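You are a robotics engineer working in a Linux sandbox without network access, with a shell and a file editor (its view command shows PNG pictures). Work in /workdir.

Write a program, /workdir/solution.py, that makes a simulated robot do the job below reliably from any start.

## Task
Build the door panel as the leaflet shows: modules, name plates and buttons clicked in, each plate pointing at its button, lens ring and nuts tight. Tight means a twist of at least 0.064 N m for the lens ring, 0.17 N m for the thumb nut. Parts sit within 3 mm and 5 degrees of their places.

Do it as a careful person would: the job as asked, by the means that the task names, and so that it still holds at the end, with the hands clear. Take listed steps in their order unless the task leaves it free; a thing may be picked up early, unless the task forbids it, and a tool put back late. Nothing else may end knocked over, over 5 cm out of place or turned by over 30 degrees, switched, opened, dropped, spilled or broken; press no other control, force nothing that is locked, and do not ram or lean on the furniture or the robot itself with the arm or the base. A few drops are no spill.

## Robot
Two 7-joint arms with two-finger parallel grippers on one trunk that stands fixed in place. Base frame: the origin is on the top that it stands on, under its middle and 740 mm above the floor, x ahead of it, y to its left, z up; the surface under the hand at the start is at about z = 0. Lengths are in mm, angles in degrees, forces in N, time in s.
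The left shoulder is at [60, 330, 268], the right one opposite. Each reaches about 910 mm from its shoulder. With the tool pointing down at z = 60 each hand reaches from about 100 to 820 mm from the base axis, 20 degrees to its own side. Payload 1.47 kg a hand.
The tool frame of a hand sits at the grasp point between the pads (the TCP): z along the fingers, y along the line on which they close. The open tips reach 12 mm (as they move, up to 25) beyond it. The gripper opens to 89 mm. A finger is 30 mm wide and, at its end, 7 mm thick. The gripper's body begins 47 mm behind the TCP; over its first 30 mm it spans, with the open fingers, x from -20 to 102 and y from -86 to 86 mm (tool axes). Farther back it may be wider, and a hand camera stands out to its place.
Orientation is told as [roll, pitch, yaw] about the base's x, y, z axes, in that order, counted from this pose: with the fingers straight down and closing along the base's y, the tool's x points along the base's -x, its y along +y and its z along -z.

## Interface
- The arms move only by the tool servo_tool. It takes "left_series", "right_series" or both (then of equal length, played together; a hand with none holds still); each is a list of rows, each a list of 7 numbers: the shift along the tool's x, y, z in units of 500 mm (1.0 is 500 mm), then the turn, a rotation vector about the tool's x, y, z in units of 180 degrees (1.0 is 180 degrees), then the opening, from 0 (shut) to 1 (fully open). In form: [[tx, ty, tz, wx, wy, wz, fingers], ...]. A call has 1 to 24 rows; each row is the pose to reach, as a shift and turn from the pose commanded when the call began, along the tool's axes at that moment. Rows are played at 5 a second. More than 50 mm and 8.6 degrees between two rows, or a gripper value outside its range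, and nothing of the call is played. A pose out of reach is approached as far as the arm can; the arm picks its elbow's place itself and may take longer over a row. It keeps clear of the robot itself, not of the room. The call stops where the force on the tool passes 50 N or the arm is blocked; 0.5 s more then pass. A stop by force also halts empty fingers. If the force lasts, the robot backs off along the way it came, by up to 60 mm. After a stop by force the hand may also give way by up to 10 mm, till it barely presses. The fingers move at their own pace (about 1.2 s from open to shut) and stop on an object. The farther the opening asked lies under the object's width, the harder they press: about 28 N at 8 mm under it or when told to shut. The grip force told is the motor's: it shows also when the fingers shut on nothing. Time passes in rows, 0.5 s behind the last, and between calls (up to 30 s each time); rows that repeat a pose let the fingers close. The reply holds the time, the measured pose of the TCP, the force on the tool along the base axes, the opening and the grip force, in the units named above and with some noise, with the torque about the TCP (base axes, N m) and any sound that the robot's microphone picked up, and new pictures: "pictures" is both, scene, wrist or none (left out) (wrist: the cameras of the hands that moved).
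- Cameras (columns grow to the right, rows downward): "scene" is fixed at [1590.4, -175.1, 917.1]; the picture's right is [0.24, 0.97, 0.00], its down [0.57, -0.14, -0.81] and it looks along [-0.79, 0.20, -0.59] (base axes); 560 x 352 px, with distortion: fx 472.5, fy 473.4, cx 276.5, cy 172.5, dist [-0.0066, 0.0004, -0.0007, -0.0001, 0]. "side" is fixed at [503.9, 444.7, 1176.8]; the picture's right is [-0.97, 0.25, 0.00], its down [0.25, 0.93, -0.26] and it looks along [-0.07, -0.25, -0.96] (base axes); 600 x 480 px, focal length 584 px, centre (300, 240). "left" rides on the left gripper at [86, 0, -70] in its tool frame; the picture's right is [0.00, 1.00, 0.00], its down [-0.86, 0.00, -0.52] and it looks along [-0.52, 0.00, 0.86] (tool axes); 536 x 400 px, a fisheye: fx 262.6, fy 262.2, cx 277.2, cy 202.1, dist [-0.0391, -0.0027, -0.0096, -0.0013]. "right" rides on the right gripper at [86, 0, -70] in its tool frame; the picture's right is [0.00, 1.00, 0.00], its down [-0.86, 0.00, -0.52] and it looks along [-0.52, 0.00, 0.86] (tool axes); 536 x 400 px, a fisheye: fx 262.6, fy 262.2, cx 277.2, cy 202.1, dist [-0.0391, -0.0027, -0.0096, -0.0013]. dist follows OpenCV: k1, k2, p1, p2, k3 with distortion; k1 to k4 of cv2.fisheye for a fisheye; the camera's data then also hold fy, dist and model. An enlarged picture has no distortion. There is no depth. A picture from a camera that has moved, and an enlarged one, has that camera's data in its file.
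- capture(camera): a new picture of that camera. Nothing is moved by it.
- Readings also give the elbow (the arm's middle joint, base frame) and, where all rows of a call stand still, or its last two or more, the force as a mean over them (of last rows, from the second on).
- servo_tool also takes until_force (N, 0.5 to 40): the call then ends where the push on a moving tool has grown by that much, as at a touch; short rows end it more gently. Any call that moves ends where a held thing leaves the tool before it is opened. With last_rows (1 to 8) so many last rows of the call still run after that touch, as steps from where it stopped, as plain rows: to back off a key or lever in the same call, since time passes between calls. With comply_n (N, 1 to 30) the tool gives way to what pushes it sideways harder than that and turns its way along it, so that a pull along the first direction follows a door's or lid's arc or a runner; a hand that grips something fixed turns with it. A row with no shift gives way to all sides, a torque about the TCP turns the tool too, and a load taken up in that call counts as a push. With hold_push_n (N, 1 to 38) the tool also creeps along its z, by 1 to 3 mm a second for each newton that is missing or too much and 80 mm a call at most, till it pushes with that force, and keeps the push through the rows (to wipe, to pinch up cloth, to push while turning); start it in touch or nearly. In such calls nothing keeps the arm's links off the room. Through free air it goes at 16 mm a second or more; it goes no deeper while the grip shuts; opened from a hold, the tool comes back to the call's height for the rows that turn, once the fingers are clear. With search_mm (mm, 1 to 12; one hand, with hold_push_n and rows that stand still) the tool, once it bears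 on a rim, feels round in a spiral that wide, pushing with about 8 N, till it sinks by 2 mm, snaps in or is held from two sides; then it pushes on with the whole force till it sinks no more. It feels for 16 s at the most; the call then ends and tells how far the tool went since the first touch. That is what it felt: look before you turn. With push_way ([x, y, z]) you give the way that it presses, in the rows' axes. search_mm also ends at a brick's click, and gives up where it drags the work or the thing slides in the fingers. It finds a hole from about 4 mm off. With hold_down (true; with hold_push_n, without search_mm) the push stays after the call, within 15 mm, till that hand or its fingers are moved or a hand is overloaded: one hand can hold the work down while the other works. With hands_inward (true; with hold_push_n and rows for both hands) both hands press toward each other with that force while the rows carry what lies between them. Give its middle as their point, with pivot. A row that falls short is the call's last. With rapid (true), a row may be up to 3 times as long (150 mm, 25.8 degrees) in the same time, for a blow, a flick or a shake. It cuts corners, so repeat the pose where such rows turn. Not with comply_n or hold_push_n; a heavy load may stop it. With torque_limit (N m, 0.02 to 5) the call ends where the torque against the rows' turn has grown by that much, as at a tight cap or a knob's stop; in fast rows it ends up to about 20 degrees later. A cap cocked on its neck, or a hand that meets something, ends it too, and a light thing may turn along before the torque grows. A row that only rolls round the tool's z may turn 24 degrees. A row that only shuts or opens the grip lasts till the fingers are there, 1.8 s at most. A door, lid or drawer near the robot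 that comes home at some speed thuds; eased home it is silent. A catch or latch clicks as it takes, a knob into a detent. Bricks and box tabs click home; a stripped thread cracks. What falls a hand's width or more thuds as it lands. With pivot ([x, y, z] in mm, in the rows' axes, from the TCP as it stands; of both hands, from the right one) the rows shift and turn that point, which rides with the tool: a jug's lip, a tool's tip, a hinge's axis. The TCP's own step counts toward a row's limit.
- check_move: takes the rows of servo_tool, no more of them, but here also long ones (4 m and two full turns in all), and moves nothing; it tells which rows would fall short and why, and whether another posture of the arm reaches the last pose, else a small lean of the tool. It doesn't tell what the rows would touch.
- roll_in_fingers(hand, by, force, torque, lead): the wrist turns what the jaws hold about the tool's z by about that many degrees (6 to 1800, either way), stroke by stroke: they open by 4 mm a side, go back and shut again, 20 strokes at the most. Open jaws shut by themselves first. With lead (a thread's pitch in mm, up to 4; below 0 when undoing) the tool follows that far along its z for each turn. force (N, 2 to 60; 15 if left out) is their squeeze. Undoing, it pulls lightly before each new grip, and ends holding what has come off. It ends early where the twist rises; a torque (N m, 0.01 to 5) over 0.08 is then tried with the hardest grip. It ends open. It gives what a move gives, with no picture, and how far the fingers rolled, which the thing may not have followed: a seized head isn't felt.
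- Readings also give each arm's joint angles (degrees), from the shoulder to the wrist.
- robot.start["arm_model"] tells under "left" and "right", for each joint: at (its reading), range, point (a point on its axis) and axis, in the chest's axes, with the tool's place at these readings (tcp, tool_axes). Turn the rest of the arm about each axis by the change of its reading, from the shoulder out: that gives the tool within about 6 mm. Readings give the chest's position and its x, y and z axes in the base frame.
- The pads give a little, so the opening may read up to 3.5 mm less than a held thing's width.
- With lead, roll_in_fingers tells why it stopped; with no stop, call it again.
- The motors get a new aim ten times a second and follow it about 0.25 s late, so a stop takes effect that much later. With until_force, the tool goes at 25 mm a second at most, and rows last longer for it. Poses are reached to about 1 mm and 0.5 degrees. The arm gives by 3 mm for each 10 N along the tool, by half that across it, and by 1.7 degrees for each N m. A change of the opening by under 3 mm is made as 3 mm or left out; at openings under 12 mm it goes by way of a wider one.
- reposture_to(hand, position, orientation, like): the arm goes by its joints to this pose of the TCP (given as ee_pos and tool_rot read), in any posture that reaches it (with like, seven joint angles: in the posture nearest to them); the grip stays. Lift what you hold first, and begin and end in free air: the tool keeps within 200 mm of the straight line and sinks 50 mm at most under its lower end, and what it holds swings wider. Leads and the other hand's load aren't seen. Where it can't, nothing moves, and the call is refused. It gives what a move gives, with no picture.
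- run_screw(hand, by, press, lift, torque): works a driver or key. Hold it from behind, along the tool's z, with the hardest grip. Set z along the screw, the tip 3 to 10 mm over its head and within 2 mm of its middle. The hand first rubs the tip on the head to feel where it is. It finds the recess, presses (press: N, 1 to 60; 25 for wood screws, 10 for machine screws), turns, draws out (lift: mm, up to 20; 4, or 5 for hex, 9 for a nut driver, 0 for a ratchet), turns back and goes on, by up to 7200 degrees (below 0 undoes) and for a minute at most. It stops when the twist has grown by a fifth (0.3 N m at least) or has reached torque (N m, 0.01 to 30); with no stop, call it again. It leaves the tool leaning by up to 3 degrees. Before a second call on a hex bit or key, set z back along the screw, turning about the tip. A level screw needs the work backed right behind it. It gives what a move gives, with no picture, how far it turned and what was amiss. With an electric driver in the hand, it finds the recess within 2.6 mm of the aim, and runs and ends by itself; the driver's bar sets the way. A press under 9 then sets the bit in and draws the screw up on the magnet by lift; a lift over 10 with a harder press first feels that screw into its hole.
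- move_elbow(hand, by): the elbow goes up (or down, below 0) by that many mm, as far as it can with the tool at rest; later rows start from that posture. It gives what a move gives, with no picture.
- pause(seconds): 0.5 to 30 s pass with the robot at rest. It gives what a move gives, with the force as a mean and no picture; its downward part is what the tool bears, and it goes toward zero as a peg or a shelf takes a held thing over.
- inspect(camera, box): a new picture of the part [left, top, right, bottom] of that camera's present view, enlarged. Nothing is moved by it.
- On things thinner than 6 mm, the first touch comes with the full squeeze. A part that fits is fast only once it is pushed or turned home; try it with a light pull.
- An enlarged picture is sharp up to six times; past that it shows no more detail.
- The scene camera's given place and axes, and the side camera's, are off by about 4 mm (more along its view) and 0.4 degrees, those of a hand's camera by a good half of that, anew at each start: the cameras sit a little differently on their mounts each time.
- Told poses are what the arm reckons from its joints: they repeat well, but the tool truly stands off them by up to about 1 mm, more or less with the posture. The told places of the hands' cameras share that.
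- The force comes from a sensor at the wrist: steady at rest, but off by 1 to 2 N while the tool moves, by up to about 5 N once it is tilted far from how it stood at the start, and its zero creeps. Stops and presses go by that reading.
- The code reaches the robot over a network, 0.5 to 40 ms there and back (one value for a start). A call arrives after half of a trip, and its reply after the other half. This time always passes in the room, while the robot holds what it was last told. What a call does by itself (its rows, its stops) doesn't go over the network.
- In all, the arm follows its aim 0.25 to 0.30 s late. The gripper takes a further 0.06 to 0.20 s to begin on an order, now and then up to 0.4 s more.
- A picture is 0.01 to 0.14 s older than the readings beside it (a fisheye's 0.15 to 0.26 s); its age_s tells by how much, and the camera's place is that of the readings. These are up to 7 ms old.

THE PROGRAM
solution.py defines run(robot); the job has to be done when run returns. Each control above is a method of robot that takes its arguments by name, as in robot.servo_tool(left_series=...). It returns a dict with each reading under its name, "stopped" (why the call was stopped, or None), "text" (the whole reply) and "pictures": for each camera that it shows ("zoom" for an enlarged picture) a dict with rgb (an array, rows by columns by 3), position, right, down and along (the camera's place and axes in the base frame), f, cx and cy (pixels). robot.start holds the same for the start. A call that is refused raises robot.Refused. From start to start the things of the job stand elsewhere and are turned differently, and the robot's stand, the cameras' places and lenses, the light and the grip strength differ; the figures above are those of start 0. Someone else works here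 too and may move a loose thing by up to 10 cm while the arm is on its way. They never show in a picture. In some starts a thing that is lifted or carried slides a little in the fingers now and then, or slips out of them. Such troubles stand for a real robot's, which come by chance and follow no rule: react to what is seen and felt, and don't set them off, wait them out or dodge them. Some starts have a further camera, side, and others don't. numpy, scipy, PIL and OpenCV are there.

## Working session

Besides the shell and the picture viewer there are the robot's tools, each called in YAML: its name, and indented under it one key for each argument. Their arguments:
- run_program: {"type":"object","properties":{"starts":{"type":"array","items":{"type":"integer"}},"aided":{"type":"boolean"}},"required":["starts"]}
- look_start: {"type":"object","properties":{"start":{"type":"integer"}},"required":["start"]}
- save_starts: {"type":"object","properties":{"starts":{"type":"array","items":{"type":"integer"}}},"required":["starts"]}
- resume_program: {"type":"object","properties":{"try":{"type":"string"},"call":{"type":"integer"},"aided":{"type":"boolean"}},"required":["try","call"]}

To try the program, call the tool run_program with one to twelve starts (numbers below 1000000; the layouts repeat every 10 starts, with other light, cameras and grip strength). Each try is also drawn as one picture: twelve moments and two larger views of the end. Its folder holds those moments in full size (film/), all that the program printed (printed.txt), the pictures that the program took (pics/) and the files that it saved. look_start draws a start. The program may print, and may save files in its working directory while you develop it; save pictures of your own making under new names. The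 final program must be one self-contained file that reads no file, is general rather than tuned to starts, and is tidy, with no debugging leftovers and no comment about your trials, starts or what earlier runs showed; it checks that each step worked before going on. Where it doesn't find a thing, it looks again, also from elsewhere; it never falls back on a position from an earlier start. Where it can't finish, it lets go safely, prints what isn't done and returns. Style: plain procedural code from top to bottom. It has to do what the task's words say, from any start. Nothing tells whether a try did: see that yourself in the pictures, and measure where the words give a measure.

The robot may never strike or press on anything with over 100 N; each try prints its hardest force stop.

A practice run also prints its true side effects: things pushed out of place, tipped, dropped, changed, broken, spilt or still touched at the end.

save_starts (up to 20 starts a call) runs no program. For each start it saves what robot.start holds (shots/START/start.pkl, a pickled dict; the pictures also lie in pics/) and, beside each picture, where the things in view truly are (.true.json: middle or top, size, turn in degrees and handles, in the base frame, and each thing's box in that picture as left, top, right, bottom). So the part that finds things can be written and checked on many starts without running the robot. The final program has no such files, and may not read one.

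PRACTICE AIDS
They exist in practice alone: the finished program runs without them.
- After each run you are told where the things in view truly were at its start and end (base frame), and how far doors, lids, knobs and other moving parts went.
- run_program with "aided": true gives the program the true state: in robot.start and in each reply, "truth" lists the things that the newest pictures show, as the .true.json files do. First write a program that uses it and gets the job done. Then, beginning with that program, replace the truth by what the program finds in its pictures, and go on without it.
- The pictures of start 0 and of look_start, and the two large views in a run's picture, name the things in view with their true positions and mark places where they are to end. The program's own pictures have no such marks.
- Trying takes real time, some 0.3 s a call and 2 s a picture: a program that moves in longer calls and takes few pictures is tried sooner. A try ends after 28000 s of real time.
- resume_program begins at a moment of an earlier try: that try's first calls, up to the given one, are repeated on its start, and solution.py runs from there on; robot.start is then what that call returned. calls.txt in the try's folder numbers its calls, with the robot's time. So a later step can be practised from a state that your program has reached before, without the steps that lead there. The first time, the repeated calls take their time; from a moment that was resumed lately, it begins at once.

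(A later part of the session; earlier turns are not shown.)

```bash
cd /workdir && cat src/a_base.py src/b_models.py src/c_fit.py
```

```text
"""Builds the door panel: modules, lens ring, name plates, buttons, rails, end blocks, thumb nuts.

The hand cameras find every part by fitting its edges in several pictures. Each part is then
taken by the hand that reaches it, measured again between the fingers, set in, pressed or screwed
home, and checked. Lengths are in mm, angles in degrees, poses are 4 x 4 matrices.
"""
from functools import lru_cache
from itertools import combinations, product

import cv2
import numpy as np
from scipy import ndimage
from scipy.spatial.transform import Rotation


class Trouble(Exception):
    """A step did not go as planned."""


# ---------------------------------------------------------------- geometry
# Most of these take a stack of poses or points as well as a single one.

def vec(*values):
    return np.array(values, float)


def length(v):
    return np.linalg.norm(v, axis=-1)


def unit(v):
    return v / np.maximum(length(v), 1e-9)[..., None]


def wrap(angle):
    return (angle + 180) % 360 - 180


def heading(v):
    return np.degrees(np.arctan2(v[..., 1], v[..., 0]))


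def angle_between(a, b):
    return np.degrees(np.arccos(np.clip(np.sum(unit(a) * unit(b), -1), -1, 1)))


def pose(shift=(0, 0, 0), turn=(0, 0, 0)):
    """The pose with this origin and this rotation vector."""
    shift, turn = np.broadcast_arrays(np.asarray(shift, float), np.asarray(turn, float))
    T = np.zeros((*shift.shape[:-1], 4, 4))
    T[..., :3, :3] = Rotation.from_rotvec(np.radians(turn).reshape(-1, 3)).as_matrix().reshape(*shift.shape, 3)
    T[..., :3, 3], T[..., 3, 3] = shift, 1
    return T


def pose_of_axes(x, y, z, origin):
    T = np.eye(4)
    T[:3] = np.array([x, y, z, origin], float).T
    T[:3, :3] = Rotation.from_matrix(T[:3, :3]).as_matrix()
    return T


def spin(angle):
    return pose(turn=np.multiply.outer(angle, UP))


def lifted(T, height):
    return pose(np.multiply.outer(height, UP)) @ T


def inverse(T):
    return np.linalg.inv(T)


def apply(T, points):
    points = np.asarray(points, float)
    origin = T[..., :3, 3] if points.ndim == 1 else T[..., None, :3, 3]
    return points @ np.swapaxes(T[..., :3, :3], -1, -2) + origin


def turn_of(T):
    return np.degrees(Rotation.from_matrix(T[..., :3, :3].reshape(-1, 3, 3)).as_rotvec()).reshape(*T.shape[:-2], 3)


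def turn_onto(a, b):
    """The shortest rotation vector that brings direction a onto b."""
    return unit(np.cross(a, b + vec(0, 1e-7, 0))) * angle_between(a, b)[..., None]


def turned_about(T, point, turn):
    return pose(point, turn) @ pose(-np.asarray(point)) @ T


UP = vec(0, 0, 1)
DOWN = pose(turn=(0, 180, 0))


# ---------------------------------------------------------------- shapes
# A body is a list of edge samples and a list of convex solids. An edge sample is a row: point,
# tangent, the normals of the two faces that meet there, polarity (1: brighter on the left,
# -1: darker, 0: unknown), whether it shows only as a contour, and weight.

def edge(a, b, normal, other, polarity=0, contour=0, weight=1.0, step=2.5):
    a, b = np.asarray(a, float), np.asarray(b, float)
    count = max(1, round(length(b - a) / step))
    return [[*(a + (b - a) * (k + 0.5) / count), *unit(b - a), *normal, *other, polarity, contour, weight]
            for k in range(count)]


def circle(x, y, z, radius, polarity=0, wall=False, facing=1, weight=1.0):
    """A level circle: the rim of a cylinder's wall, or else a mark or a hole."""
    outs = spin(np.linspace(0, 360, max(12, round(2.8 * radius)), endpoint=False))[:, :3, 0]
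    return [[*(vec(x, y, z) + radius * out), *np.cross(UP, out), *(facing * UP), *(out if wall else facing * UP),
             polarity, 0, weight] for out in outs]


def rectangle(x0, x1, y0, y1):
    return [(x0, y0), (x1, y0), (x1, y1), (x0, y1)]


def outline(corners, z, polarity=0, weight=1.0, step=2.5):
    return [row for a, b in zip(corners, corners[1:] + corners[:1])
            for row in edge((*a, z), (*b, z), UP, UP, polarity, 0, weight, step)]


def solid(corners, z0, z1):
    """A convex prism as its planes (normal, offset) and its corner points."""
    a = np.array([(*c, 0) for c in corners], float)
    normals = unit(np.cross(np.roll(a, -1, 0) - a, UP))
    planes = np.r_[np.c_[normals, np.sum(normals * a, 1)], [[0, 0, 1, z1], [0, 0, -1, -z0]]]
    return dict(planes=planes, corners=np.r_[a + z0 * UP, a + z1 * UP])


def prism(corners, z0, z1, bevel=0.0, step=2.5):
    body = solid(corners, z0, z1)
    rows, count, inset = [], len(corners), bevel / 2
    for k in range(count):
        a, b = vec(*corners[k], 0), vec(*corners[(k + 1) % count], 0)
        normal, before = body["planes"][k, :3], body["planes"][(k - 1) % count, :3]
        for z, face in ((z1 - inset, UP), (z0 + inset, -UP)):
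            shift = z * UP - inset * normal
            rows += edge(a + shift, b + shift, face, normal, step=step)
        a = a - inset * (normal + before)
        rows += edge(a + z0 * UP, a + z1 * UP, normal, before, step=step)
    return rows, [body]


def box(x0, x1, y0, y1, z0, z1, bevel=0.0, step=2.5):
    return prism(rectangle(x0, x1, y0, y1), z0, z1, bevel, step)


def post(x, y, radius, z0, z1):
    return solid([(x, y) + radius * out for out in spin(np.arange(0, 360, 30))[:, :2, 0]], z0, z1)


def cylinder(x, y, radius, z0, z1, step=2.5):
    rows = circle(x, y, z1, radius, wall=True) + circle(x, y, z0, radius, wall=True, facing=-1)
    outs = spin(np.arange(0, 361, 10))[:, :3, 0]
    for a, b in zip(outs, outs[1:]):
        foot = vec(x, y, 0) + radius * unit(a + b)
        rows += edge(foot + z0 * UP, foot + z1 * UP, a, b, contour=1, step=step)
    return rows, [post(x, y, radius, z0, z1)]


def moved(body, T):
    rows, R = np.array(body[0]), T[:3, :3]
    rows[:, :12] = np.c_[apply(T, rows[:, :3]), (rows[:, 3:12].reshape(-1, 3) @ R.T).reshape(-1, 9)]
    return list(rows), [dict(corners=apply(T, s["corners"]), planes=np.c_[
        s["planes"][:, :3] @ R.T, s["planes"][:, 3] + s["planes"][:, :3] @ R.T @ T[:3, 3]]) for s in body[1]]


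def shape(bodies, marks=(), extra=()):
    """Bodies joined, with marks that only show and extra solids that only take room."""
    solids = [s for _, group in bodies for s in group] + list(extra)
    rims = np.array([row for rows, _ in bodies for row in rows])
    corners = np.concatenate([s["corners"] for s in solids])
    low, high = corners.min(0), corners.max(0)
    return dict(edges=np.array([*rims, *marks]), solids=solids, corners=corners, middle=(low + high) / 2,
                size=high - low, points=np.r_[corners, rims[rims[:, 13] == 0, :3][::2]])


def distance(solids, points):
    """How far each point is from the solids, negative inside: exact for boxes, else rather less."""
    result = np.inf
    for s in solids:
        over = points @ s["planes"][:, :3].T - s["planes"][:, 3]
        far = over.max(-1)
        result = np.minimum(result, np.where(far > 0, length(np.maximum(over, 0)), far) if over.shape[-1] == 6 else far)
    return result


def tip_reach(gap):
    """How far the finger tips reach beyond the TCP."""
    return np.interp(gap, (0, 15, 30, 50, 70, 89), (24.7, 25.6, 25.3, 23.3, 18.9, 12.6))


@lru_cache(maxsize=None)
def hand_shape(narrow, wide):
    """The room that a hand takes while its fingers go between two openings."""
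    tip, bodies = tip_reach(narrow), []
    for side, (half, near, far, front, back) in product((-1, 1), FINGER):
        ys = sorted((side * (narrow / 2 + near), side * (wide / 2 + far)))
        bodies.append(box(-half, half, *ys, tip - back, tip - front, step=2.5 if front < 20 else 8))
    return shape(bodies + [box(*limits, step=10) for limits in HAND_BODY])


def module_shape(half, bodies, marks):
    return shape([box(-half, half, -27, 27, 0, 29.4)] + bodies, marks)


FINGER = ((15.8, 0, 7, 0, 40), (8.5, 7, 14.5, 7, 40), (15, 3, 19, 40, 75), (10, 19, 53, 52, 100))
HAND_BODY = ((-25, 30, -54, 54, -80, -47), (-39, 39, -54, 54, -165, -80), (-56, -39, -17, 17, -123, -82),
             (39, 110, -16, 16, -125, -66))

MAT_TOP, PANEL_TOP = 8.0, 30.0
BAYS = {"camera": -101.0, "speaker": -49.0, "reader": -5.0}
ROWS = {"white": 38.0, "yellow": 72.0, "green": 106.0}
PLATE_Y, BUTTON_Y, RAIL_Y, PIN_X, PIN_Y, STUD_X = -10.9, 17.1, 35.0, 90.0, 34.5, 144.0
PINS = list(product((-PIN_X, PIN_X), (-PIN_Y, PIN_Y)))
FRAMES = [rectangle(x - 9.5, x + 9.5, PLATE_Y - 15.7, PLATE_Y + 15.7) for x in ROWS.values()]

SHAPES = {
    "camera": module_shape(25.9, [cylinder(0, 0, 9.5, 29.4, 35)], circle(0, 0, 36, 5.8, -1, weight=2) + [
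        row for x, y in product((-19, 19), (-20, 20)) for row in circle(x, y, 30, 1.9, 1)]),
    "speaker": module_shape(22, [], [
        row for x in range(-15, 16, 5) for row in outline(rectangle(x - 1.1, x + 1.1, -19, 19), 30.3, -1, step=5)]),
    "reader": module_shape(18, [], [
        row for r in (3.9, 7.9, 11.9) for row in circle(0, 0, 30, r, -1) + circle(0, 0, 30, r + 1.2, 1)]),
    "ring": shape([cylinder(0, 0, 14.5, 0, 11)],
                  circle(0, 0, 11, 10.5, weight=1.5) + circle(0, 0, 0, 10.5, facing=-1, weight=1.5)),
    "plate": shape([box(-9, 9, -15, 15, 0, 5.9, 0.2), prism([(-9, -15), (9, -15), (9, 8), (0, 15), (-9, 8)], 5.9, 15)]),
    "button": shape([cylinder(0, 0, 7.95, 0.5, 15)],
                    circle(0, 0, 16.1, 4.95) + circle(0, 0, 16.1, 5.9) + circle(0, 0, 16.1, 6.9, weight=0.5)),
    "rail": shape([box(-127, 127, -7, 7, 0, 10.2, 0.6, 5), box(-117, 117, 4, 7, 10.2, 30.1, 0.7, 5)],
                  [row for x in (-PIN_X, PIN_X) for row in circle(x, -0.5, 10, 3.25, -1, weight=3)
                   + circle(x, -0.5, 0, 3.25, 1, facing=-1, weight=3)]),
    "block": shape([box(-16, 16, -42, 42, 0, 20, 0.4), box(-25.2, -16, 29, 42, 10.3, 20, 0.3),
                    box(-25.2, -16, -42, -29, 10.3, 20, 0.3)],
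                   circle(0, 0, 20, 3.7, -1, weight=2) + circle(0, 0, 0, 3.7, 1, facing=-1, weight=2)),
    "nut": shape([cylinder(0, 0, 11.4, 4.2, 14.4), cylinder(0, 0, 7, 0, 4.2)], circle(0, 0, 0, 3.2, 1, facing=-1),
                 [post(0, 0, 5, 14, 16)]),
    "panel": shape([box(-159.6, 159.6, -42.2, 42.2, 0, PANEL_TOP, 0.5, 4)],
                   outline(rectangle(-128.9, 128.9, -28.75, 28.75), PANEL_TOP, -1, step=4)
                   + [row for x in ROWS.values() for row in circle(x, BUTTON_Y, 36, 8.75, -1, weight=2)
                      + circle(x, BUTTON_Y, 36, 10.2, 1, weight=2)]
                   + [row for corners in FRAMES for row in outline(corners, 35.1, -1, 0.5)]
                   + [row for x, y in PINS for row in circle(x, y, 38, 1.2, 1)]
                   + [row for x in (-STUD_X, STUD_X) for row in cylinder(x, 0, 2.95, 32, 58)[0] if row[13]],
                   [solid(rectangle(26, 118, -29, 28), PANEL_TOP, 35.3)]
                   + [post(x, y, 2.5, PANEL_TOP, 38) for x, y in PINS]
                   + [post(x, 0, 3, PANEL_TOP, 60) for x in (-STUD_X, STUD_X)]),
    "mat": shape([box(-405, 430, -70, 212, -MAT_TOP, 0, step=10)]),
    "leaflet": shape([box(-210, 210, 0, 300, -4, 0, step=8),
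                      moved(box(-210, 210, 0, 190, -4, 0, step=8), pose((0, 0, -2), (-60, 0, 0)))]),
    "table": shape([box(-2000, 2000, -2000, 2000, -200, 0, step=4000)]),
    "trunk": shape([box(-130, 58, -27, 27, 60, 90, step=5), box(-260, -35, -35, 35, 90, 700, step=20),
                    cylinder(0, 0, 50, 0, 60, 100)]),
    "column": shape([cylinder(0, 0, 64, 0, 15, 100), cylinder(0, 0, 50, 15, 330, 400)]),
}

# For each kind: the turn about its z after which it looks the same (0: round), and the directions
# in its frame that can point up when it lies on a top.
SIDES = [(1, 0, 0), (0, 1, 0)]
PERIOD = dict(camera=180, speaker=180, reader=180, ring=0, plate=360, button=0, rail=360, block=360, nut=0, panel=360)
RESTS = dict.fromkeys(BAYS, [UP, -UP] + SIDES) | dict(
    ring=[UP, SIDES[1]], button=[UP, -UP, SIDES[1]], nut=[UP, -UP, SIDES[1]], panel=[UP],
    plate=[UP, -UP, (-1, 0, 0)] + SIDES, block=[UP, -UP, (-1, 0, 0)] + SIDES, rail=[UP, (0, -1, 0), (0, 0.87, -0.49)])


# ---------------------------------------------------------------- fitting shapes to pictures
# A view is an enlarged hand picture with its lens data, gradients, the tool's pose and the
# hand's name. MOUNT holds each camera's pose on its tool.

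MOUNT = {}


def make_view(picture, hand, tool, gap):
    rgb = picture["rgb"].astype(np.float32)
    red, green, blue = rgb[..., 0], rgb[..., 1], rgb[..., 2]
    colour = cv2.GaussianBlur(np.dstack([(red + green + blue) / 3, 0.6 * (red - green),
                                         0.3 * (red + green) - 0.6 * blue]), (0, 0), 1.1)
    gx, gy = (cv2.Sobel(colour, cv2.CV_32F, *d, ksize=3) / 8 for d in ((1, 0), (0, 1)))
    grain = np.percentile(np.sqrt(np.sum(gx ** 2 + gy ** 2, 2))[::4, ::4], 25)
    fingers = hand_shape(round(gap), round(gap))["solids"][:2 * len(FINGER)]
    return dict(rgb=picture["rgb"], colour=colour, gx=gx, gy=gy, grain=grain, hand=hand, tool=tool, fingers=fingers,
                f=picture["f"], centre=vec(picture["cx"], picture["cy"]))


def eye(view):
    return view["tool"] @ MOUNT[view["hand"]]


def project(view, points):
    local = apply(inverse(eye(view)), points)
    return view["centre"] + view["f"] * local[..., :2] / np.maximum(local[..., 2:], 1)


def in_picture(view, pixels, margin=3):
    return np.all((pixels > margin) & (pixels < np.array(view["rgb"].shape[1::-1]) - 1 - margin), -1)


def sample(image, pixels):
    flat = pixels.reshape(len(pixels), -1, 2).astype(np.float32)
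    values = cv2.remap(image, flat, None, cv2.INTER_LINEAR, borderMode=cv2.BORDER_REPLICATE)
    return values.reshape(*pixels.shape[:-1], *image.shape[2:])


def hidden(solids, points, origin, shrink):
    """Whether the solids, shrunk a little, lie between the points and the origin."""
    result = np.zeros(len(points), bool)
    for s in solids:
        normals = s["planes"][:, :3]
        room = s["planes"][:, 3] - shrink - points @ normals.T
        rate = (origin - points) @ normals.T + 1e-9
        enter = np.max(np.where(rate < 0, room / rate, 0), 1)
        leave = np.min(np.where(rate > 0, room / rate, 1), 1)
        result |= np.maximum(enter, 0) < leave
    return result


def seen(view, points, others=()):
    """Whether points are in the picture and not behind the fingers or other things."""
    origin = eye(view)[:3, 3]
    visible = in_picture(view, project(view, points))
    for solids, T in [(view["fingers"], view["tool"]), *((o["form"]["solids"], o["pose"]) for o in others)]:
        back = inverse(T)
        visible[visible] &= ~hidden(solids, apply(back, points[visible]), apply(back, origin), 0.3)
    return visible


def facing_edges(edges, origin, least):
    """The edge samples that lie on a face turned toward the origin, or on the contour."""
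    sight = unit(origin - edges[:, :3])
    first, second = np.sum(sight * edges[:, 6:9], 1), np.sum(sight * edges[:, 9:12], 1)
    return edges[np.where(edges[:, 13] > 0, first * second < 0, np.maximum(first, second) > least)]


def visible_edges(form, T, view, others=()):
    origin = apply(inverse(T), eye(view)[:3, 3])
    edges = facing_edges(form["edges"], origin, 0.1)
    edges = edges[seen(view, apply(T, edges[:, :3]), others)]
    return edges[~hidden(form["solids"], edges[:, :3], origin, 0.5)]


def edge_profiles(edges, T, view, reach):
    """The strength (0 to 1) of the picture's edges across each edge sample, within reach mm."""
    points = apply(T, edges[:, :3])
    pixels = project(view, points)
    along = unit(project(view, points + 0.1 * edges[:, 3:6] @ T[:3, :3].T) - pixels)
    left = np.c_[along[:, 1], -along[:, 0]]
    scale = view["f"] / np.linalg.norm(points.mean(0) - eye(view)[:3, 3])
    span = max(reach * scale, 1.2)
    offsets = np.linspace(-1, 1, 2 * int(np.clip(1.5 * span, 4, 20)) + 1) * 1.5 * span
    grid = pixels[:, None] + offsets[:, None] * left[:, None]
    slide = 0.6 * scale * along[:, None]
    gx, gy = (sum(sample(view[g], grid + k * slide) for k in (-1, 0, 1)) / 3 for g in ("gx", "gy"))
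    across = gx * left[:, None, :1] + gy * left[:, None, 1:]
    skew = gx * along[:, None, :1] + gy * along[:, None, 1:]
    strength = np.maximum(np.linalg.norm(across, axis=2) - 1.5 * np.linalg.norm(skew, axis=2) - view["grain"], 0)
    strength[edges[:, 12:13] * across[..., 0] < 0] = 0
    return points, left, offsets, span, strength


def nearest_edges(edges, T, view, reach):
    """For each edge sample, the offset in pixels to the likeliest edge and the trust in it."""
    points, left, offsets, span, strength = edge_profiles(edges, T, view, reach)
    before, here, after = strength[:, :-2], strength[:, 1:-1], strength[:, 2:]
    trust = here / (here + 1 + 1.5 * view["grain"]) * ((here >= before) & (here > after))
    merit = trust * np.exp(-0.5 * (offsets[1:-1] / span) ** 2)
    row, best = np.arange(len(edges)), np.argmax(merit, 1)
    a, b, c = before[row, best], here[row, best], after[row, best]
    offset = offsets[1:-1][best] + (offsets[1] - offsets[0]) * 0.5 * (c - a) / np.maximum(2 * b - a - c, 1e-6)
    return points, left, offset, span, trust[row, best]


def edge_score(form, T, views, others=(), tolerance=0.6):
    """The share (0 to 1) of the shape's visible edges that the views show in this pose."""
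    found = total = 0.0
    for view in views:
        edges = visible_edges(form, T, view, others)
        if len(edges):
            _, _, offset, span, trust = nearest_edges(edges, T, view, tolerance)
            found += np.sum(edges[:, 14] * trust * np.exp(-0.5 * np.minimum(offset / span, 5) ** 2))
            total += np.sum(edges[:, 14])
    return found / (total + 8)


def fit(form, start, views, slack, reaches, others=(), mount_of=None):
    """Moves a shape from its start pose until its edges lie on those in the views.

    slack is the likely error of the start: three shifts of the shape's middle and three turns,
    along the shape's own axes. reaches are the distances searched, round by round. With mount_of,
    that hand's camera mount is fitted too.
    """
    T = start.copy()
    centre = pose(form["middle"])
    stiffness = 1 / np.r_[slack[:3], np.radians(slack[3:]), 2, 2, 2, np.radians([0.4] * 3)] ** 2
    mount_start = MOUNT[mount_of].copy() if mount_of else None
    for reach in reaches:
        blocks, errors, weights = [], [], []
        for view in views:
            edges = visible_edges(form, T, view, others)
            if len(edges) < 4:
                continue
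            points, left, offset, span, trust = nearest_edges(edges, T, view, reach)
            E = eye(view)
            local = apply(inverse(E), points)
            pull = np.c_[left, -np.sum(left * local[:, :2], 1) / local[:, 2]]
            own = pull @ E[:3, :3].T @ T[:3, :3]
            block = np.c_[own, np.cross(edges[:, :3] - form["middle"], own), -pull, -np.cross(local, pull)]
            blocks.append(block * np.repeat((1, view["hand"] == mount_of), 6))
            errors.append(offset * local[:, 2] / view["f"])
            weights.append(trust * edges[:, 14])
        if not blocks:
            break
        J, error, weight = np.concatenate(blocks), np.concatenate(errors), np.concatenate(weights)
        drifts = [inverse(start @ centre) @ T @ centre, inverse(mount_start) @ MOUNT[mount_of] if mount_of else pose()]
        drift = np.concatenate([np.r_[d[:3, 3], np.radians(turn_of(d))] for d in drifts])
        step = np.zeros(12)
        for width in (reach, reach / 2, reach / 3, reach / 3):
            w = weight / (1 + ((error - J @ step) / width) ** 2) ** 2 / (0.6 + reach) ** 2
            step = np.linalg.solve(J.T @ (J * w[:, None]) + np.diag(stiffness), J.T @ (w * error) - stiffness * drift)
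        T = T @ centre @ pose(step[:3], np.degrees(step[3:6])) @ inverse(centre)
        if mount_of:
            MOUNT[mount_of] = MOUNT[mount_of] @ pose(step[6:9], np.degrees(step[9:]))
    return T
```

```bash
cd /workdir && cat src/d_arm.py src/e_room.py src/f_move.py
```

```text
# ---------------------------------------------------------------- the arms

HANDS = ("left", "right")
MIRROR = {"left": -1, "right": 1}
ARM = {}


def learn_arm(hand, start):
    model = start["arm_model"][hand]
    chest = pose_of_axes(*start["chest axes"], start["chest position"])
    points = apply(chest, model["point"])
    ARM[hand] = dict(at=np.array(model["at"]), range=np.array(model["range"]), points=points, shoulder=points[1],
                     axes=unit(np.array(model["axis"]) @ chest[:3, :3].T),
                     tcp=chest @ pose_of_axes(*model["tool_axes"], model["tcp"]))


def forward(hand, joints):
    """The joints' points and axes and the tool's pose, for each row of joint angles."""
    arm = ARM[hand]
    steps = pose(arm["points"], arm["axes"] * (joints - arm["at"])[..., None]) @ pose(-arm["points"])
    for k in range(1, 7):
        steps[:, k] = steps[:, k - 1] @ steps[:, k]
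    points, axes = ((steps[..., :3, :3] @ arm[key][..., None])[..., 0] for key in ("points", "axes"))
    return points + steps[..., :3, 3], axes, steps[:, 6] @ arm["tcp"]


def solve(hand, poses, joints, free, rounds):
    """Joint angles for the tool poses, from the given ones on, and how far they miss."""
    for _ in range(rounds):
        points, axes, T = forward(hand, joints)
        error = np.c_[poses[:, :3, 3] - T[:, :3, 3], 300 * np.radians(turn_of(poses @ inverse(T)))]
        J = np.concatenate([np.cross(axes, T[:, None, :3, 3] - points), 300 * axes], 2) * free[:, None]
        step = np.degrees(J @ np.linalg.solve(np.swapaxes(J, 1, 2) @ J + 50 * np.eye(6), error[..., None]))[..., 0]
        joints = joints + step / np.maximum(np.abs(step).max(1, keepdims=True) / 30, 1)
    return joints, length(error)


def polar(hand, T):
    """A tool pose as bearing, distance and height from the shoulder, and its lean and facing there."""
    out = T[..., :3, 3] - ARM[hand]["shoulder"] * (1, 1, 0)
    local = spin(-heading(out)) @ T
    lean = turn_onto(-UP, local[..., :3, 2])
    facing = heading((pose(turn=-lean) @ local)[..., :3, 0])
    return np.stack([heading(out), length(out[..., :2]), out[..., 2], lean[..., 0], lean[..., 1], facing], -1)


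def from_polar(hand, p):
    p = np.asarray(p, float)
    shift, lean = p[..., [1, 0, 2]] * (1, 0, 1), p[..., 3:6] * (1, 1, 0)
    foot = pose(ARM[hand]["shoulder"] * (1, 1, 0))
    return foot @ spin(p[..., 0]) @ pose(shift, lean) @ spin(p[..., 5] + 180) @ DOWN


def posture(hand, poses):
    """The joint angles with the elbow straight up for each tool pose, and how far they miss."""
    p = polar(hand, poses)
    joints = np.tile(vec(0, 15, 0, 110, 0, 55, 0), (len(poses), 1))
    joints[:, 0], joints[:, 6] = MIRROR[hand] * p[:, 0], -MIRROR[hand] * p[:, 5]
    return solve(hand, poses, joints, vec(1, 1, 0, 1, 1, 1, 1), 12)


def arm_balls(hand, joints):
    """Balls that fill the arm, from its column to the wrist: centres and radii."""
    points, axes, T = forward(hand, joints)
    shoulder, top, elbow, wrist, flange = (points[:, k] for k in (1, 2, 3, 5, 6))
    side, hinge, nod = (MIRROR[hand] * axes[:, k] for k in (1, 3, 5))
    upper, fore, z = unit(top - shoulder), MIRROR[hand] * axes[:, 4], T[:, :3, 2]
    knee = wrist - fore * np.sum(fore * (wrist - elbow), 1, keepdims=True)
    links = ((shoulder - 220 * UP, shoulder - 90 * UP, 52), (shoulder - 25 * side, shoulder + 65 * side, 56),
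             (shoulder + 70 * side + 50 * upper, shoulder + 20 * side + 150 * upper, 52),
             (shoulder + 180 * upper, top - 30 * upper, 50), (elbow + 20 * hinge, elbow - 60 * hinge, 50),
             (0.4 * elbow + 0.6 * knee - 50 * hinge + 50 * fore, knee + 130 * fore, 46),
             (knee + 170 * fore, wrist - 60 * fore, 42), (wrist - 45 * nod, wrist + 45 * nod, 42),
             (flange - 110 * z, flange + 60 * z, 44))
    shares = np.linspace(0, 1, 4)
    return (np.stack([a + (b - a) * s for a, b, _ in links for s in shares], 1),
            np.repeat([radius for *_, radius in links], len(shares)))


# ---------------------------------------------------------------- what stands where
# A thing has a name, a kind, a shape and a pose. While a hand holds it, "hand" names that hand
# and "hold" is the tool's pose in the thing's frame.

THINGS = []


def add_thing(name, kind, T):
    THINGS.append(dict(name=name, kind=kind, form=SHAPES[kind], pose=T, hand=None, hold=None, done=False))
    return THINGS[-1]


def things_of(*kinds):
    return [thing for thing in THINGS if thing["kind"] in kinds]


def resting(*but):
    """The things that no hand holds, without the given ones."""
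    return [thing for thing in THINGS if not thing["hand"] and not any(thing is other for other in but)]


def held(hand):
    return next((thing for thing in THINGS if thing["hand"] == hand), None)


def centre(thing):
    return apply(thing["pose"], thing["form"]["middle"])


def clearance(form, poses, things, far=25.0):
    """The least distance of a shape from the things in each of its poses, up to far."""
    room = np.full(len(poses), far)
    for thing in things:
        other, relative = thing["form"], inverse(thing["pose"]) @ poses
        spread = apply(relative, form["corners"]) - other["middle"]
        outside = np.maximum(spread.min(1), -spread.max(1)) - other["size"] / 2
        near = np.flatnonzero((outside.max(1) < room) & (room > 0))
        if len(near):
            inward = distance(other["solids"], apply(relative[near], form["points"])).min(1)
            outward = distance(form["solids"], apply(inverse(relative[near]), other["points"])).min(1)
            room[near] = np.minimum(room[near], np.minimum(inward, outward))
    return room


def arm_ease(hand, joints, miss):
    """How much room the arm has in each posture: to its joints' limits, to itself and to tall things."""
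    low, high = ARM[hand]["range"].T
    ease = np.minimum(joints - low, high - joints).min(1) - 5
    ease = np.minimum(ease, joints[:, 3] - 38)
    balls, radii = arm_balls(hand, joints)
    apart = length(balls[:, :12, None] - balls[:, None, 24:]) - radii[:12, None] - radii[24:]
    ease = np.minimum(ease, apart.min((1, 2)) - 10)
    for thing in things_of("leaflet", "trunk", "table", "panel"):
        if not thing["hand"]:
            room = distance(thing["form"]["solids"], apply(inverse(thing["pose"]), balls[:, 4:])) - radii[4:]
            ease = np.minimum(ease, room.min(1) - 8)
    return np.where(miss < 1, ease, -100)


# ---------------------------------------------------------------- moving and taking pictures

STATE = {}
OPENING = {}
LENS = {}
FULL_GAP = 88.8
PARKED = {"left": (65, 380, 380, 0, 0, 0), "right": (8, 380, 400, 0, 0, 0)}


def order(control, **arguments):
    try:
        reply = getattr(STATE["robot"], control)(**arguments)
    except STATE["robot"].Refused as refusal:
        raise Trouble(f"{control} was refused: {refusal}")
    STATE.update(reply)
    return reply


def tool(hand):
    turn = Rotation.from_euler("xyz", STATE[hand + "_tool_rot"], degrees=True).as_rotvec()
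    return pose(STATE[hand + "_ee_pos"], np.degrees(turn)) @ DOWN


def gap(hand):
    return STATE[hand + "_finger_gap"]


def joints_of(hand):
    return np.array([STATE[hand + "_joint angles"]])


def series(hand, poses):
    steps = inverse(tool(hand)) @ np.array(poses)
    fingers = np.full(len(steps), np.clip(OPENING[hand] / FULL_GAP, 0, 1))
    return {hand + "_series": np.c_[steps[:, :3, 3] / 500, turn_of(steps) / 180, fingers].tolist()}


def play(hand, poses, **options):
    """Plays tool poses as rows of one call, and keeps track of what the hand holds."""
    reply = order("servo_tool", **series(hand, poses), **options)
    thing = held(hand)
    if thing:
        thing["pose"] = tool(hand) @ inverse(thing["hold"])
        if gap(hand) < thing["width"] - min(5, thing["width"] / 2):
            thing.update(hand=None, lost=True)
            raise Trouble(f"the {thing['name']} slipped out of the fingers")
    return reply


def set_fingers(hand, opening):
    OPENING[hand] = opening
    return play(hand, [tool(hand)])


def follow(hand, poses):
    """Goes through poses in free air."""
    poses = list(poses)
    for _ in range(len(poses) // 22 + 4):
        stop = play(hand, poses[:22])["stopped"]
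        if stop and "left the tool" not in stop:
            raise Trouble(f"the {hand} hand was {stop}")
        apart = [length(T[:3, 3] - tool(hand)[:3, 3]) + 5 * length(turn_of(T @ inverse(tool(hand)))) for T in poses[:22]]
        poses = poses[np.argmin(apart) if stop else 22:]
        if not poses:
            return
    raise Trouble(f"the {hand} hand keeps stopping")


def line(A, B, step):
    """Poses on the straight way from A to B."""
    shift, turn = B[:3, 3] - A[:3, 3], turn_of(B @ inverse(A))
    count = int(max(length(shift) / step, length(turn) / 7)) + 1
    return [pose(shift * k / count) @ turned_about(A, A[:3, 3], turn * k / count) for k in range(1, count + 1)]


def glide(hand, T, step=30):
    follow(hand, line(tool(hand), T, step) + [T])


def settle(hand, T):
    """Takes up what is left between the tool and its aim."""
    for _ in range(3):
        if length(tool(hand)[:3, 3] - T[:3, 3]) < 0.3 and length(turn_of(T @ inverse(tool(hand)))) < 0.2:
            break
        glide(hand, T)


def touch(hand, T, force, step=5):
    """Goes straight toward T, and tells whether the tool met something on the way."""
    for _ in range(3):
        stop = play(hand, line(tool(hand), T, step)[:24], until_force=force)["stopped"]
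        if not stop or "left the tool" not in stop:
            break
    return bool(stop)


def reposture(hand, T):
    """Takes the arm by its joints to this tool pose, with the elbow straight up."""
    angles = Rotation.from_matrix((T @ DOWN)[:3, :3]).as_euler("xyz", degrees=True)
    order("reposture_to", hand=hand, position=T[:3, 3].tolist(), orientation=angles.tolist(),
          like=posture(hand, T[None])[0][0].tolist())


def elbow_up(hand):
    joints, miss = posture(hand, tool(hand)[None])
    change = np.abs(joints - joints_of(hand))[0]
    if change[2] > 15 and change[6] < 120 and arm_ease(hand, joints, miss)[0] > -3:
        reposture(hand, tool(hand))


def swing(hand, stops, fine):
    """Tool poses through polar stops, in steps that servo_tool takes, each cut into so many parts."""
    poses = []
    for a, b in zip(stops, stops[1:]):
        probe = from_polar(hand, np.linspace(a, b, 9))
        shifts, turns = length(np.diff(probe[:, :3, 3], axis=0)), length(turn_of(probe[1:] @ inverse(probe[:-1])))
        count = int(8 * max(shifts.max() / 44, turns.max() / 7.5)) + 1
        poses += list(from_polar(hand, np.linspace(a, b, count * fine + 1)[1:]))
    return np.array(poses)


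def hand_room(hand, poses, but=()):
    """The room around the hand and what it holds, in each pose."""
    thing, things = held(hand), resting(*but)
    narrow = round(thing["width"] if thing else min(gap(hand), OPENING[hand]))
    room = clearance(hand_shape(narrow, max(narrow, round(OPENING[hand]), round(gap(hand)))), poses, things)
    return np.minimum(room, clearance(thing["form"], poses @ inverse(thing["hold"]), things)) if thing else room


def route(hand, target):
    """The rows of a free way to the target, as low as will do, or None."""
    a, b = polar(hand, tool(hand)), polar(hand, target)
    a[5] += 360 * round((-MIRROR[hand] * joints_of(hand)[0, 6] - a[5]) / 360)
    ways = [[a, b]]
    for rise, pull in product((0, 30, 70, 130, 210, 300), (0, 0.8)):
        ups = [p + (0, 0, max(a[2], b[2]) + rise - p[2], 0, 0, 0) for p in (a, b)]
        for up, p in zip(ups, (a, b)):
            up[1] += np.clip(np.clip(p[1], 330, 560) - p[1], *(pull * (up[2] - p[2]) * vec(-1, 1)))
        ways.append([a, *ups, b])
    margin = min(12, *hand_room(hand, np.array([tool(hand), target]))) - 1.5
    least = min(0, arm_ease(hand, joints_of(hand), np.zeros(1))[0]) - 3
    for stops in ways:
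        if hand_room(hand, swing(hand, stops, 3)).min() < margin:
            continue
        poses, steps = swing(hand, stops, 1), [(joints_of(hand), np.zeros(1))]
        for T in poses:
            steps.append(solve(hand, T[None], steps[-1][0], np.ones(7), 4))
        if arm_ease(hand, *map(np.concatenate, zip(*steps))).min() >= least and in_reach(hand, poses):
            return list(poses)
    return None


def in_reach(hand, poses):
    some = np.unique(np.linspace(0, len(poses) - 1, 24).round().astype(int))
    return "every row is in reach" in order("check_move", **series(hand, poses[some]))["text"]


def travel(hand, target, opening=None):
    """Goes to the target, clear of everything; tells whether there was a way."""
    elbow_up(hand)
    before = OPENING[hand]
    OPENING[hand] = before if opening is None else opening
    poses = route(hand, target)
    if poses is None:
        OPENING[hand] = before
        return False
    follow(hand, poses + [target] * 2)
    return True


def go(hand, target, opening=None):
    if not travel(hand, target, opening):
        raise Trouble(f"the {hand} hand finds no free way")


def park(hand):
    target = from_polar(hand, PARKED[hand])
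    if length(tool(hand)[:3, 3] - target[:3, 3]) > 30:
        go(hand, target)


def photo(hand, points, border=0):
    """An enlarged picture of these points from the hand's camera."""
    lens, local = LENS[hand], apply(inverse(tool(hand) @ MOUNT[hand]), points)
    off = np.radians(angle_between(local, UP))
    bent = off * np.polyval([*lens["dist"][::-1], 1], off ** 2)
    size = np.array(lens["rgb"].shape[1::-1]) - 1
    pixels = np.clip((lens["cx"], lens["cy"]) + lens["f"] * bent[:, None] * unit(local[:, :2]), 0, size)
    half = int(np.clip(np.ptp(pixels, axis=0).max() / 2 + lens["f"] * border / length(local).mean(), 40, 150))
    u, v = np.clip((pixels.min(0) + pixels.max(0)) / 2, half, size - half).astype(int).tolist()
    picture = order("inspect", camera=hand, box=[u - half, v - half, u + half, v + half])["pictures"]["zoom"]
    return make_view(picture, hand, tool(hand), gap(hand))


def begin(robot):
    STATE.update(robot.start, robot=robot)
    THINGS.clear()
    add_thing("table", "table", pose())
    add_thing("trunk", "trunk", pose())
    for hand in HANDS:
        learn_arm(hand, robot.start)
        add_thing(hand + " arm", "column", pose(ARM[hand]["shoulder"] * (1, 1, 0)))
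        LENS[hand], OPENING[hand] = robot.start["pictures"][hand], FULL_GAP
        MOUNT[hand] = inverse(tool(hand)) @ pose_of_axes(*(LENS[hand][k] for k in ("right", "down", "along", "position")))
```

```bash
cd /workdir && cat src/g_find.py x/dbg.py x/e13.py build.sh dev.py ds.py truth.py
```

```text
# ---------------------------------------------------------------- searching the table
# The views are laid onto planes at several heights. Edges that really lie at a height fall
# together there, and a shape is sought by summing them along its own edges.

CELL, LEVEL = 1.5, 4.0
SIGHT = unit(vec(-0.23, 0, 1))
SURVEY = {"left": ((150, 470), (280, 330), (390, 220), (500, 100), (330, -60), (220, 50), (90, 130), (140, 230)),
          "right": ((440, 20), (610, -10), (720, -130), (800, -250), (670, -400), (560, -290), (450, -170), (290, -190))}
BEARINGS = {"left": (-68, 65), "right": (8, 60)}


def edge_maps(views, plane, low, high, others=()):
    """A function that gives, for a height and one of 8 directions, how well the views show such edges."""
    xs, ys = (np.arange(a, b, CELL) for a, b in zip(low, high))
    grid = np.stack([*np.meshgrid(xs, ys), np.zeros((len(ys), len(xs)))], -1)

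    @lru_cache(maxsize=None)
    def field(level):
        total, count = np.zeros(grid.shape[:2], np.complex64), np.full(grid.shape[:2], 0.4, np.float32)
        points = apply(plane, grid + level * LEVEL * UP)
        for view in views:
            coarse = points[::8, ::8]
            shown = seen(view, coarse.reshape(-1, 3), others).reshape(coarse.shape[:2])
            shown = np.kron(ndimage.binary_erosion(shown, border_value=1), np.ones((8, 8), int))[:len(ys), :len(xs)]
            for window in ndimage.find_objects(shown):
                image = sample(view["colour"], project(view, points[window]))
                slope = (cv2.Sobel(image, cv2.CV_32F, 1, 0) + 1j * cv2.Sobel(image, cv2.CV_32F, 0, 1)) / 8
                doubled = np.sum(slope ** 2, 2)
                strength = np.sqrt(np.abs(doubled)) + 1e-3
                total[window] += shown[window] * doubled / strength / (
                    cv2.dilate(strength, np.ones((5, 5))) + 1 + 2 * view["grain"])
                count[window] += shown[window]
        return total / count

    @lru_cache(maxsize=None)
    def layer(level, direction):
        return (-120 * np.real(field(level) * np.exp(-1j * np.pi / 4 * direction))).astype(np.int16)

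    return layer


def search(form, starts, layer, low, most):
    """The likeliest places of a shape, each a shift of one of its start poses."""
    size = np.array(layer(0, 0).shape)
    best, which = np.full(size, -1.0, np.float32), np.zeros(size, int)
    for k, T in enumerate(starts):
        above = apply(inverse(T), T[:3, 3] + 1e5 * UP)
        edges = facing_edges(form["edges"], above, 0.5)
        edges = edges[~hidden(form["solids"], edges[:, :3], above, 0.5)]
        edges = edges[np.linspace(0, len(edges) - 1, min(len(edges), 90)).astype(int)]
        points, directions = apply(T, edges[:, :3]), np.round(heading(edges[:, 3:6] @ T[:3, :3].T) / 22.5) % 8
        total = np.zeros(size, np.int16)
        for (x, y, level), direction in zip(np.round(points / (CELL, CELL, LEVEL)).astype(int).tolist(), directions):
            rows, columns = slice(max(0, -y), max(0, size[0] - y)), slice(max(0, -x), max(0, size[1] - x))
            part = layer(level, int(direction))[max(0, y):max(0, size[0] + y), max(0, x):max(0, size[1] + x)]
            total[rows, columns] += part
        score = total * np.float32(1 / (120 * (len(edges) + 4)))
        which[score > best] = k
        best = np.maximum(best, score)
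    span = int(form["size"][:2].min() / CELL) | 1
    peaks = np.argwhere((best == ndimage.maximum_filter(best, span)) & (best > 0.1))
    peaks = sorted(map(tuple, peaks), key=lambda cell: -best[cell])[:most]
    return [(pose((low[0] + CELL * j, low[1] + CELL * i, 0)) @ starts[which[i, j]], best[i, j]) for i, j in peaks]


def lying(form, up, yaw, height):
    """The shape with this direction up, its middle over the origin and its foot at this height."""
    T = spin(yaw) @ pose(turn=turn_onto(vec(*up), UP))
    return pose(-apply(T, form["middle"]) * (1, 1, 0) + (height - apply(T, form["corners"])[:, 2].min()) * UP) @ T


def ways_to_lie(kind, rests, heights):
    form, starts = SHAPES[kind], []
    for up in rests:
        period = PERIOD[kind] if abs(up[2]) == 1 else 360
        count = max(1, round(period * length(form["size"][:2]) / 500))
        starts += [lying(form, up, period * k / count, height) for k in range(count) for height in heights]
    return starts


def gaze(hand, origin, point, facing):
    """The tool pose that puts the camera at the origin and shows the point clear of the fingers."""
    T = spin(np.asarray(facing) + 180) @ DOWN
    return pose(origin, turn_onto(apply(T, SIGHT), point - origin)) @ T @ pose(-MOUNT[hand][:3, 3])


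def overview(hand, spot, height=470):
    """A wide view of a spot on the table from high above, or None if there is no way there."""
    point, shoulder = vec(*spot, 0), ARM[hand]["shoulder"] * (1, 1, 0)
    bearing = np.clip(heading(point - shoulder), *BEARINGS[hand])
    origin = shoulder + apply(spin(bearing), (np.clip(length(point - shoulder), 340, 620), 0, height))
    if travel(hand, gaze(hand, origin, point, bearing), FULL_GAP):
        return photo(hand, [point], 0.47 * length(point - origin))
    return None


def survey():
    views = []
    for hand in HANDS:
        views += [view for view in (overview(hand, spot) for spot in SURVEY[hand]) if view]
        park(hand)
    return views


def look(hand, point, radius, facing, earlier=(), opening=None):
    """A close view of a point, facing about that way, and not from where the earlier cameras stood."""
    ways = np.array([apply(spin(a) @ pose(turn=(0, slant, 0)), UP) for slant in (13, 28, 42) for a in range(0, 360, 30)])
    ways, turns = np.tile(ways, (12, 1)), np.repeat(np.arange(-180, 180, 30), len(ways))
    origins = point + max(190, 2.1 * radius) * spin(facing)[:3, :3].dot(ways.T).T
    poses = gaze(hand, origins, point, facing + turns)
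    ease = arm_ease(hand, *posture(hand, poses))
    cost = np.abs(turns) / 50 + angle_between(poses[:, :3, 2], -UP) / 20 + np.maximum(12 - ease, 0) / 6
    for origin in earlier:
        cost += np.maximum(26 - angle_between(origins - point, origin - point), 0) / 4
    for thing in things_of("leaflet", "trunk", "column"):
        back = inverse(thing["pose"])
        cost += 10 * hidden(thing["form"]["solids"], apply(back, origins), apply(back, point), -10)
    poses = poses[[k for k in np.argsort(cost)[:60] if ease[k] > 2]]
    for T in poses[hand_room(hand, poses) > 15][:6]:
        if travel(hand, T, opening):
            return photo(hand, [point], radius)
    return None


# ================= development only
import pickle, time
SHOTS = []
T0 = time.time()
_make_view = make_view
def make_view(picture, hand, T, g):
    v = _make_view(picture, hand, T, g)
    import inspect as _i
    tag = "<".join(f.function for f in _i.stack()[2:5])
    SHOTS.append(dict(picture, rgb=cv2.imencode('.png', picture['rgb'])[1], tag=tag, hand=hand, pose=(T[:3, 3], T[:3, :3]), gap=g, mount=MOUNT[hand].copy(), joints=STATE[hand + "_joint angles"],
                      time=STATE["time"], things=[(t["name"], t["kind"], t["pose"].copy(), t["hand"]) for t in THINGS]))
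    v["index"] = len(SHOTS) - 1
    return v
def dump(): pickle.dump(SHOTS, open('shots.pkl', 'wb'))
def extra(r): return " | ".join(l for l in r["text"].split("\n") if l and not l.startswith(("left_", "right_", "time", "chest", "left joints", "right joints")))
def st(h, tag=""):
    r = STATE
    print(f"{tag} t={r['time']} real={time.time()-T0:.0f} p={r[h+'_ee_pos']} rpy={r[h+'_tool_rot']} F={r[h+'_wrist_force']} T={r[h+'_ft_torque']} gap={r[h+'_finger_gap']} q={r[h+'_joint angles']}", extra(r))
def show(T): return f"{T[:3,3].round(2)} yaw {heading(T[:3,0]):.2f} tilt {angle_between(T[:3,2],UP):.2f}"

def run(robot):
    begin(robot)
    for h in HANDS:
        glide(h, lifted(tool(h), 400 - tool(h)[2, 3]))
    for h in HANDS:
        reposture(h, from_polar(h, PARKED[h])); st(h, "parked")
    V = survey(); st("right", "surveyed %d" % len(V))
    low, high = (-20, -520), (940, 560)
    T, s = (search(SHAPES["panel"], ways_to_lie("panel", [UP], [8]), edge_maps(V, pose(), low, high), low, 1) + [(pose((425, 0, 8), (0, 0, 135)), 0)])[0]
    P = fit(SHAPES["panel"], T, V, (5, 5, .1, .05, .05, 2), (6, 4, 3, 2, 1.5)); print(show(P), s)
    add_thing("panel", "panel", P)
    add_thing("tall", "column", pose((3000, 0, 0)))
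    for h in HANDS:
        for x, turn in ((-70, -80), (-90, 0), (90, 0), (70, 80)):
            p = apply(P, (x, 0, 30)); f = heading(p - ARM[h]["shoulder"]) + turn
            if go(h, gaze(h, p + apply(spin(f), (100, 0, 400)), p, f)) is None: photo(h, [p], 120)
        park(h)
    st("right", "end")
    dump()
#!/bin/bash
# ./build.sh            -> final solution.py
# ./build.sh x/foo.py   -> src + experiment file (its run() overrides)
cat src/*.py "$@" > solution.py
import glob,pickle,cv2,numpy as np
from mont import mont
def lib(*names):
    g={'__name__':'sol'}
    for f in sorted(glob.glob('src/*.py')):
        if not names or f[4] in names: exec(compile(open(f).read(),f,'exec'),g)
    return type('L',(),{k:(staticmethod(v) if callable(v) else v) for k,v in g.items() if not k.startswith('__')}),g
def old_views(L,run):
    from ds import load
    V=[]
    for d in load(run):
        T=np.eye(4); T[:3,3],T[:3,:3]=d['pose']
        v=L.make_view(d,d['hand'],T,d['gap']); v['tag']=d['tag']; v['m0']=L.inverse(T)@L.pose_of_axes(*(d[k] for k in('right','down','along','position'))); V.append(v)
    for h in('left','right'):
        M=[v['m0'] for v in V if v['hand']==h]
        if M:
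            T=np.mean(M,0); T[:3,:3]=L.Rotation.from_matrix(T[:3,:3]).as_matrix(); L.MOUNT[h]=T
    return V
def draw(L,view,items,s=1.0,gamma=0.75,crop=None):
    im=(255*(view['rgb'][:,:,::-1]/255.)**gamma).astype(np.uint8); im=cv2.resize(im,None,fx=s,fy=s,interpolation=cv2.INTER_CUBIC)
    allp=[]
    for form,T in items:
        e=L.visible_edges(form,T,view)
        if not len(e): continue
        for u in (L.project(view,L.apply(T,e[:,:3]))+.5)*s-.5: cv2.circle(im,(int(u[0]*16),int(u[1]*16)),16,(0,0,255),-1,cv2.LINE_AA,4); allp.append(u)
    if crop and allp:
        c=(np.min(allp,0)+np.max(allp,0))/2; im=cv2.getRectSubPix(im,(crop,crop),tuple(map(float,c)))
    return im
def show(L,T): return f"{T[:3,3].round(2)} yaw {L.heading(T[:3,0]):.2f} tilt {L.angle_between(T[:3,2],L.UP):.2f}"
import pickle,cv2,numpy as np
def load(run,name='shots.pkl'):
    import glob
    L=pickle.load(open(glob.glob(f'runs/{run}*/{name}')[0],'rb'))
    for d in L: d['rgb']=cv2.imdecode(d['rgb'],1)
    return L
def bgr(d): return np.ascontiguousarray(d['rgb'][:,:,::-1])
import json,glob,pickle,sys
def truth(s):
    T=[]
    for f in sorted(glob.glob(f'shots/{s}/pics/*.true.json')):
        for t in json.load(open(f))['things']:
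            t=dict(t); t.pop('box',None)
            if t not in T: T.append(t)
    return T
if __name__=='__main__':
  for s in map(int,sys.argv[1:]):
    d=pickle.load(open(f'shots/{s}/start.pkl','rb'))
    print('---',s,list(d['pictures']),d['left_ee_pos'],d['left_tool_rot'],d['right_ee_pos'],d['right_tool_rot'],d['chest position'])
    for t in sorted(truth(s),key=lambda t:t['name']): print('  ',t['name'],t['centre'],t['size'],t['yaw'],t['tilt'],t['foot_top_z'],{k:v for k,v in t.items() if k not in('name','centre','size','yaw','tilt','foot_top_z')} or '')
```

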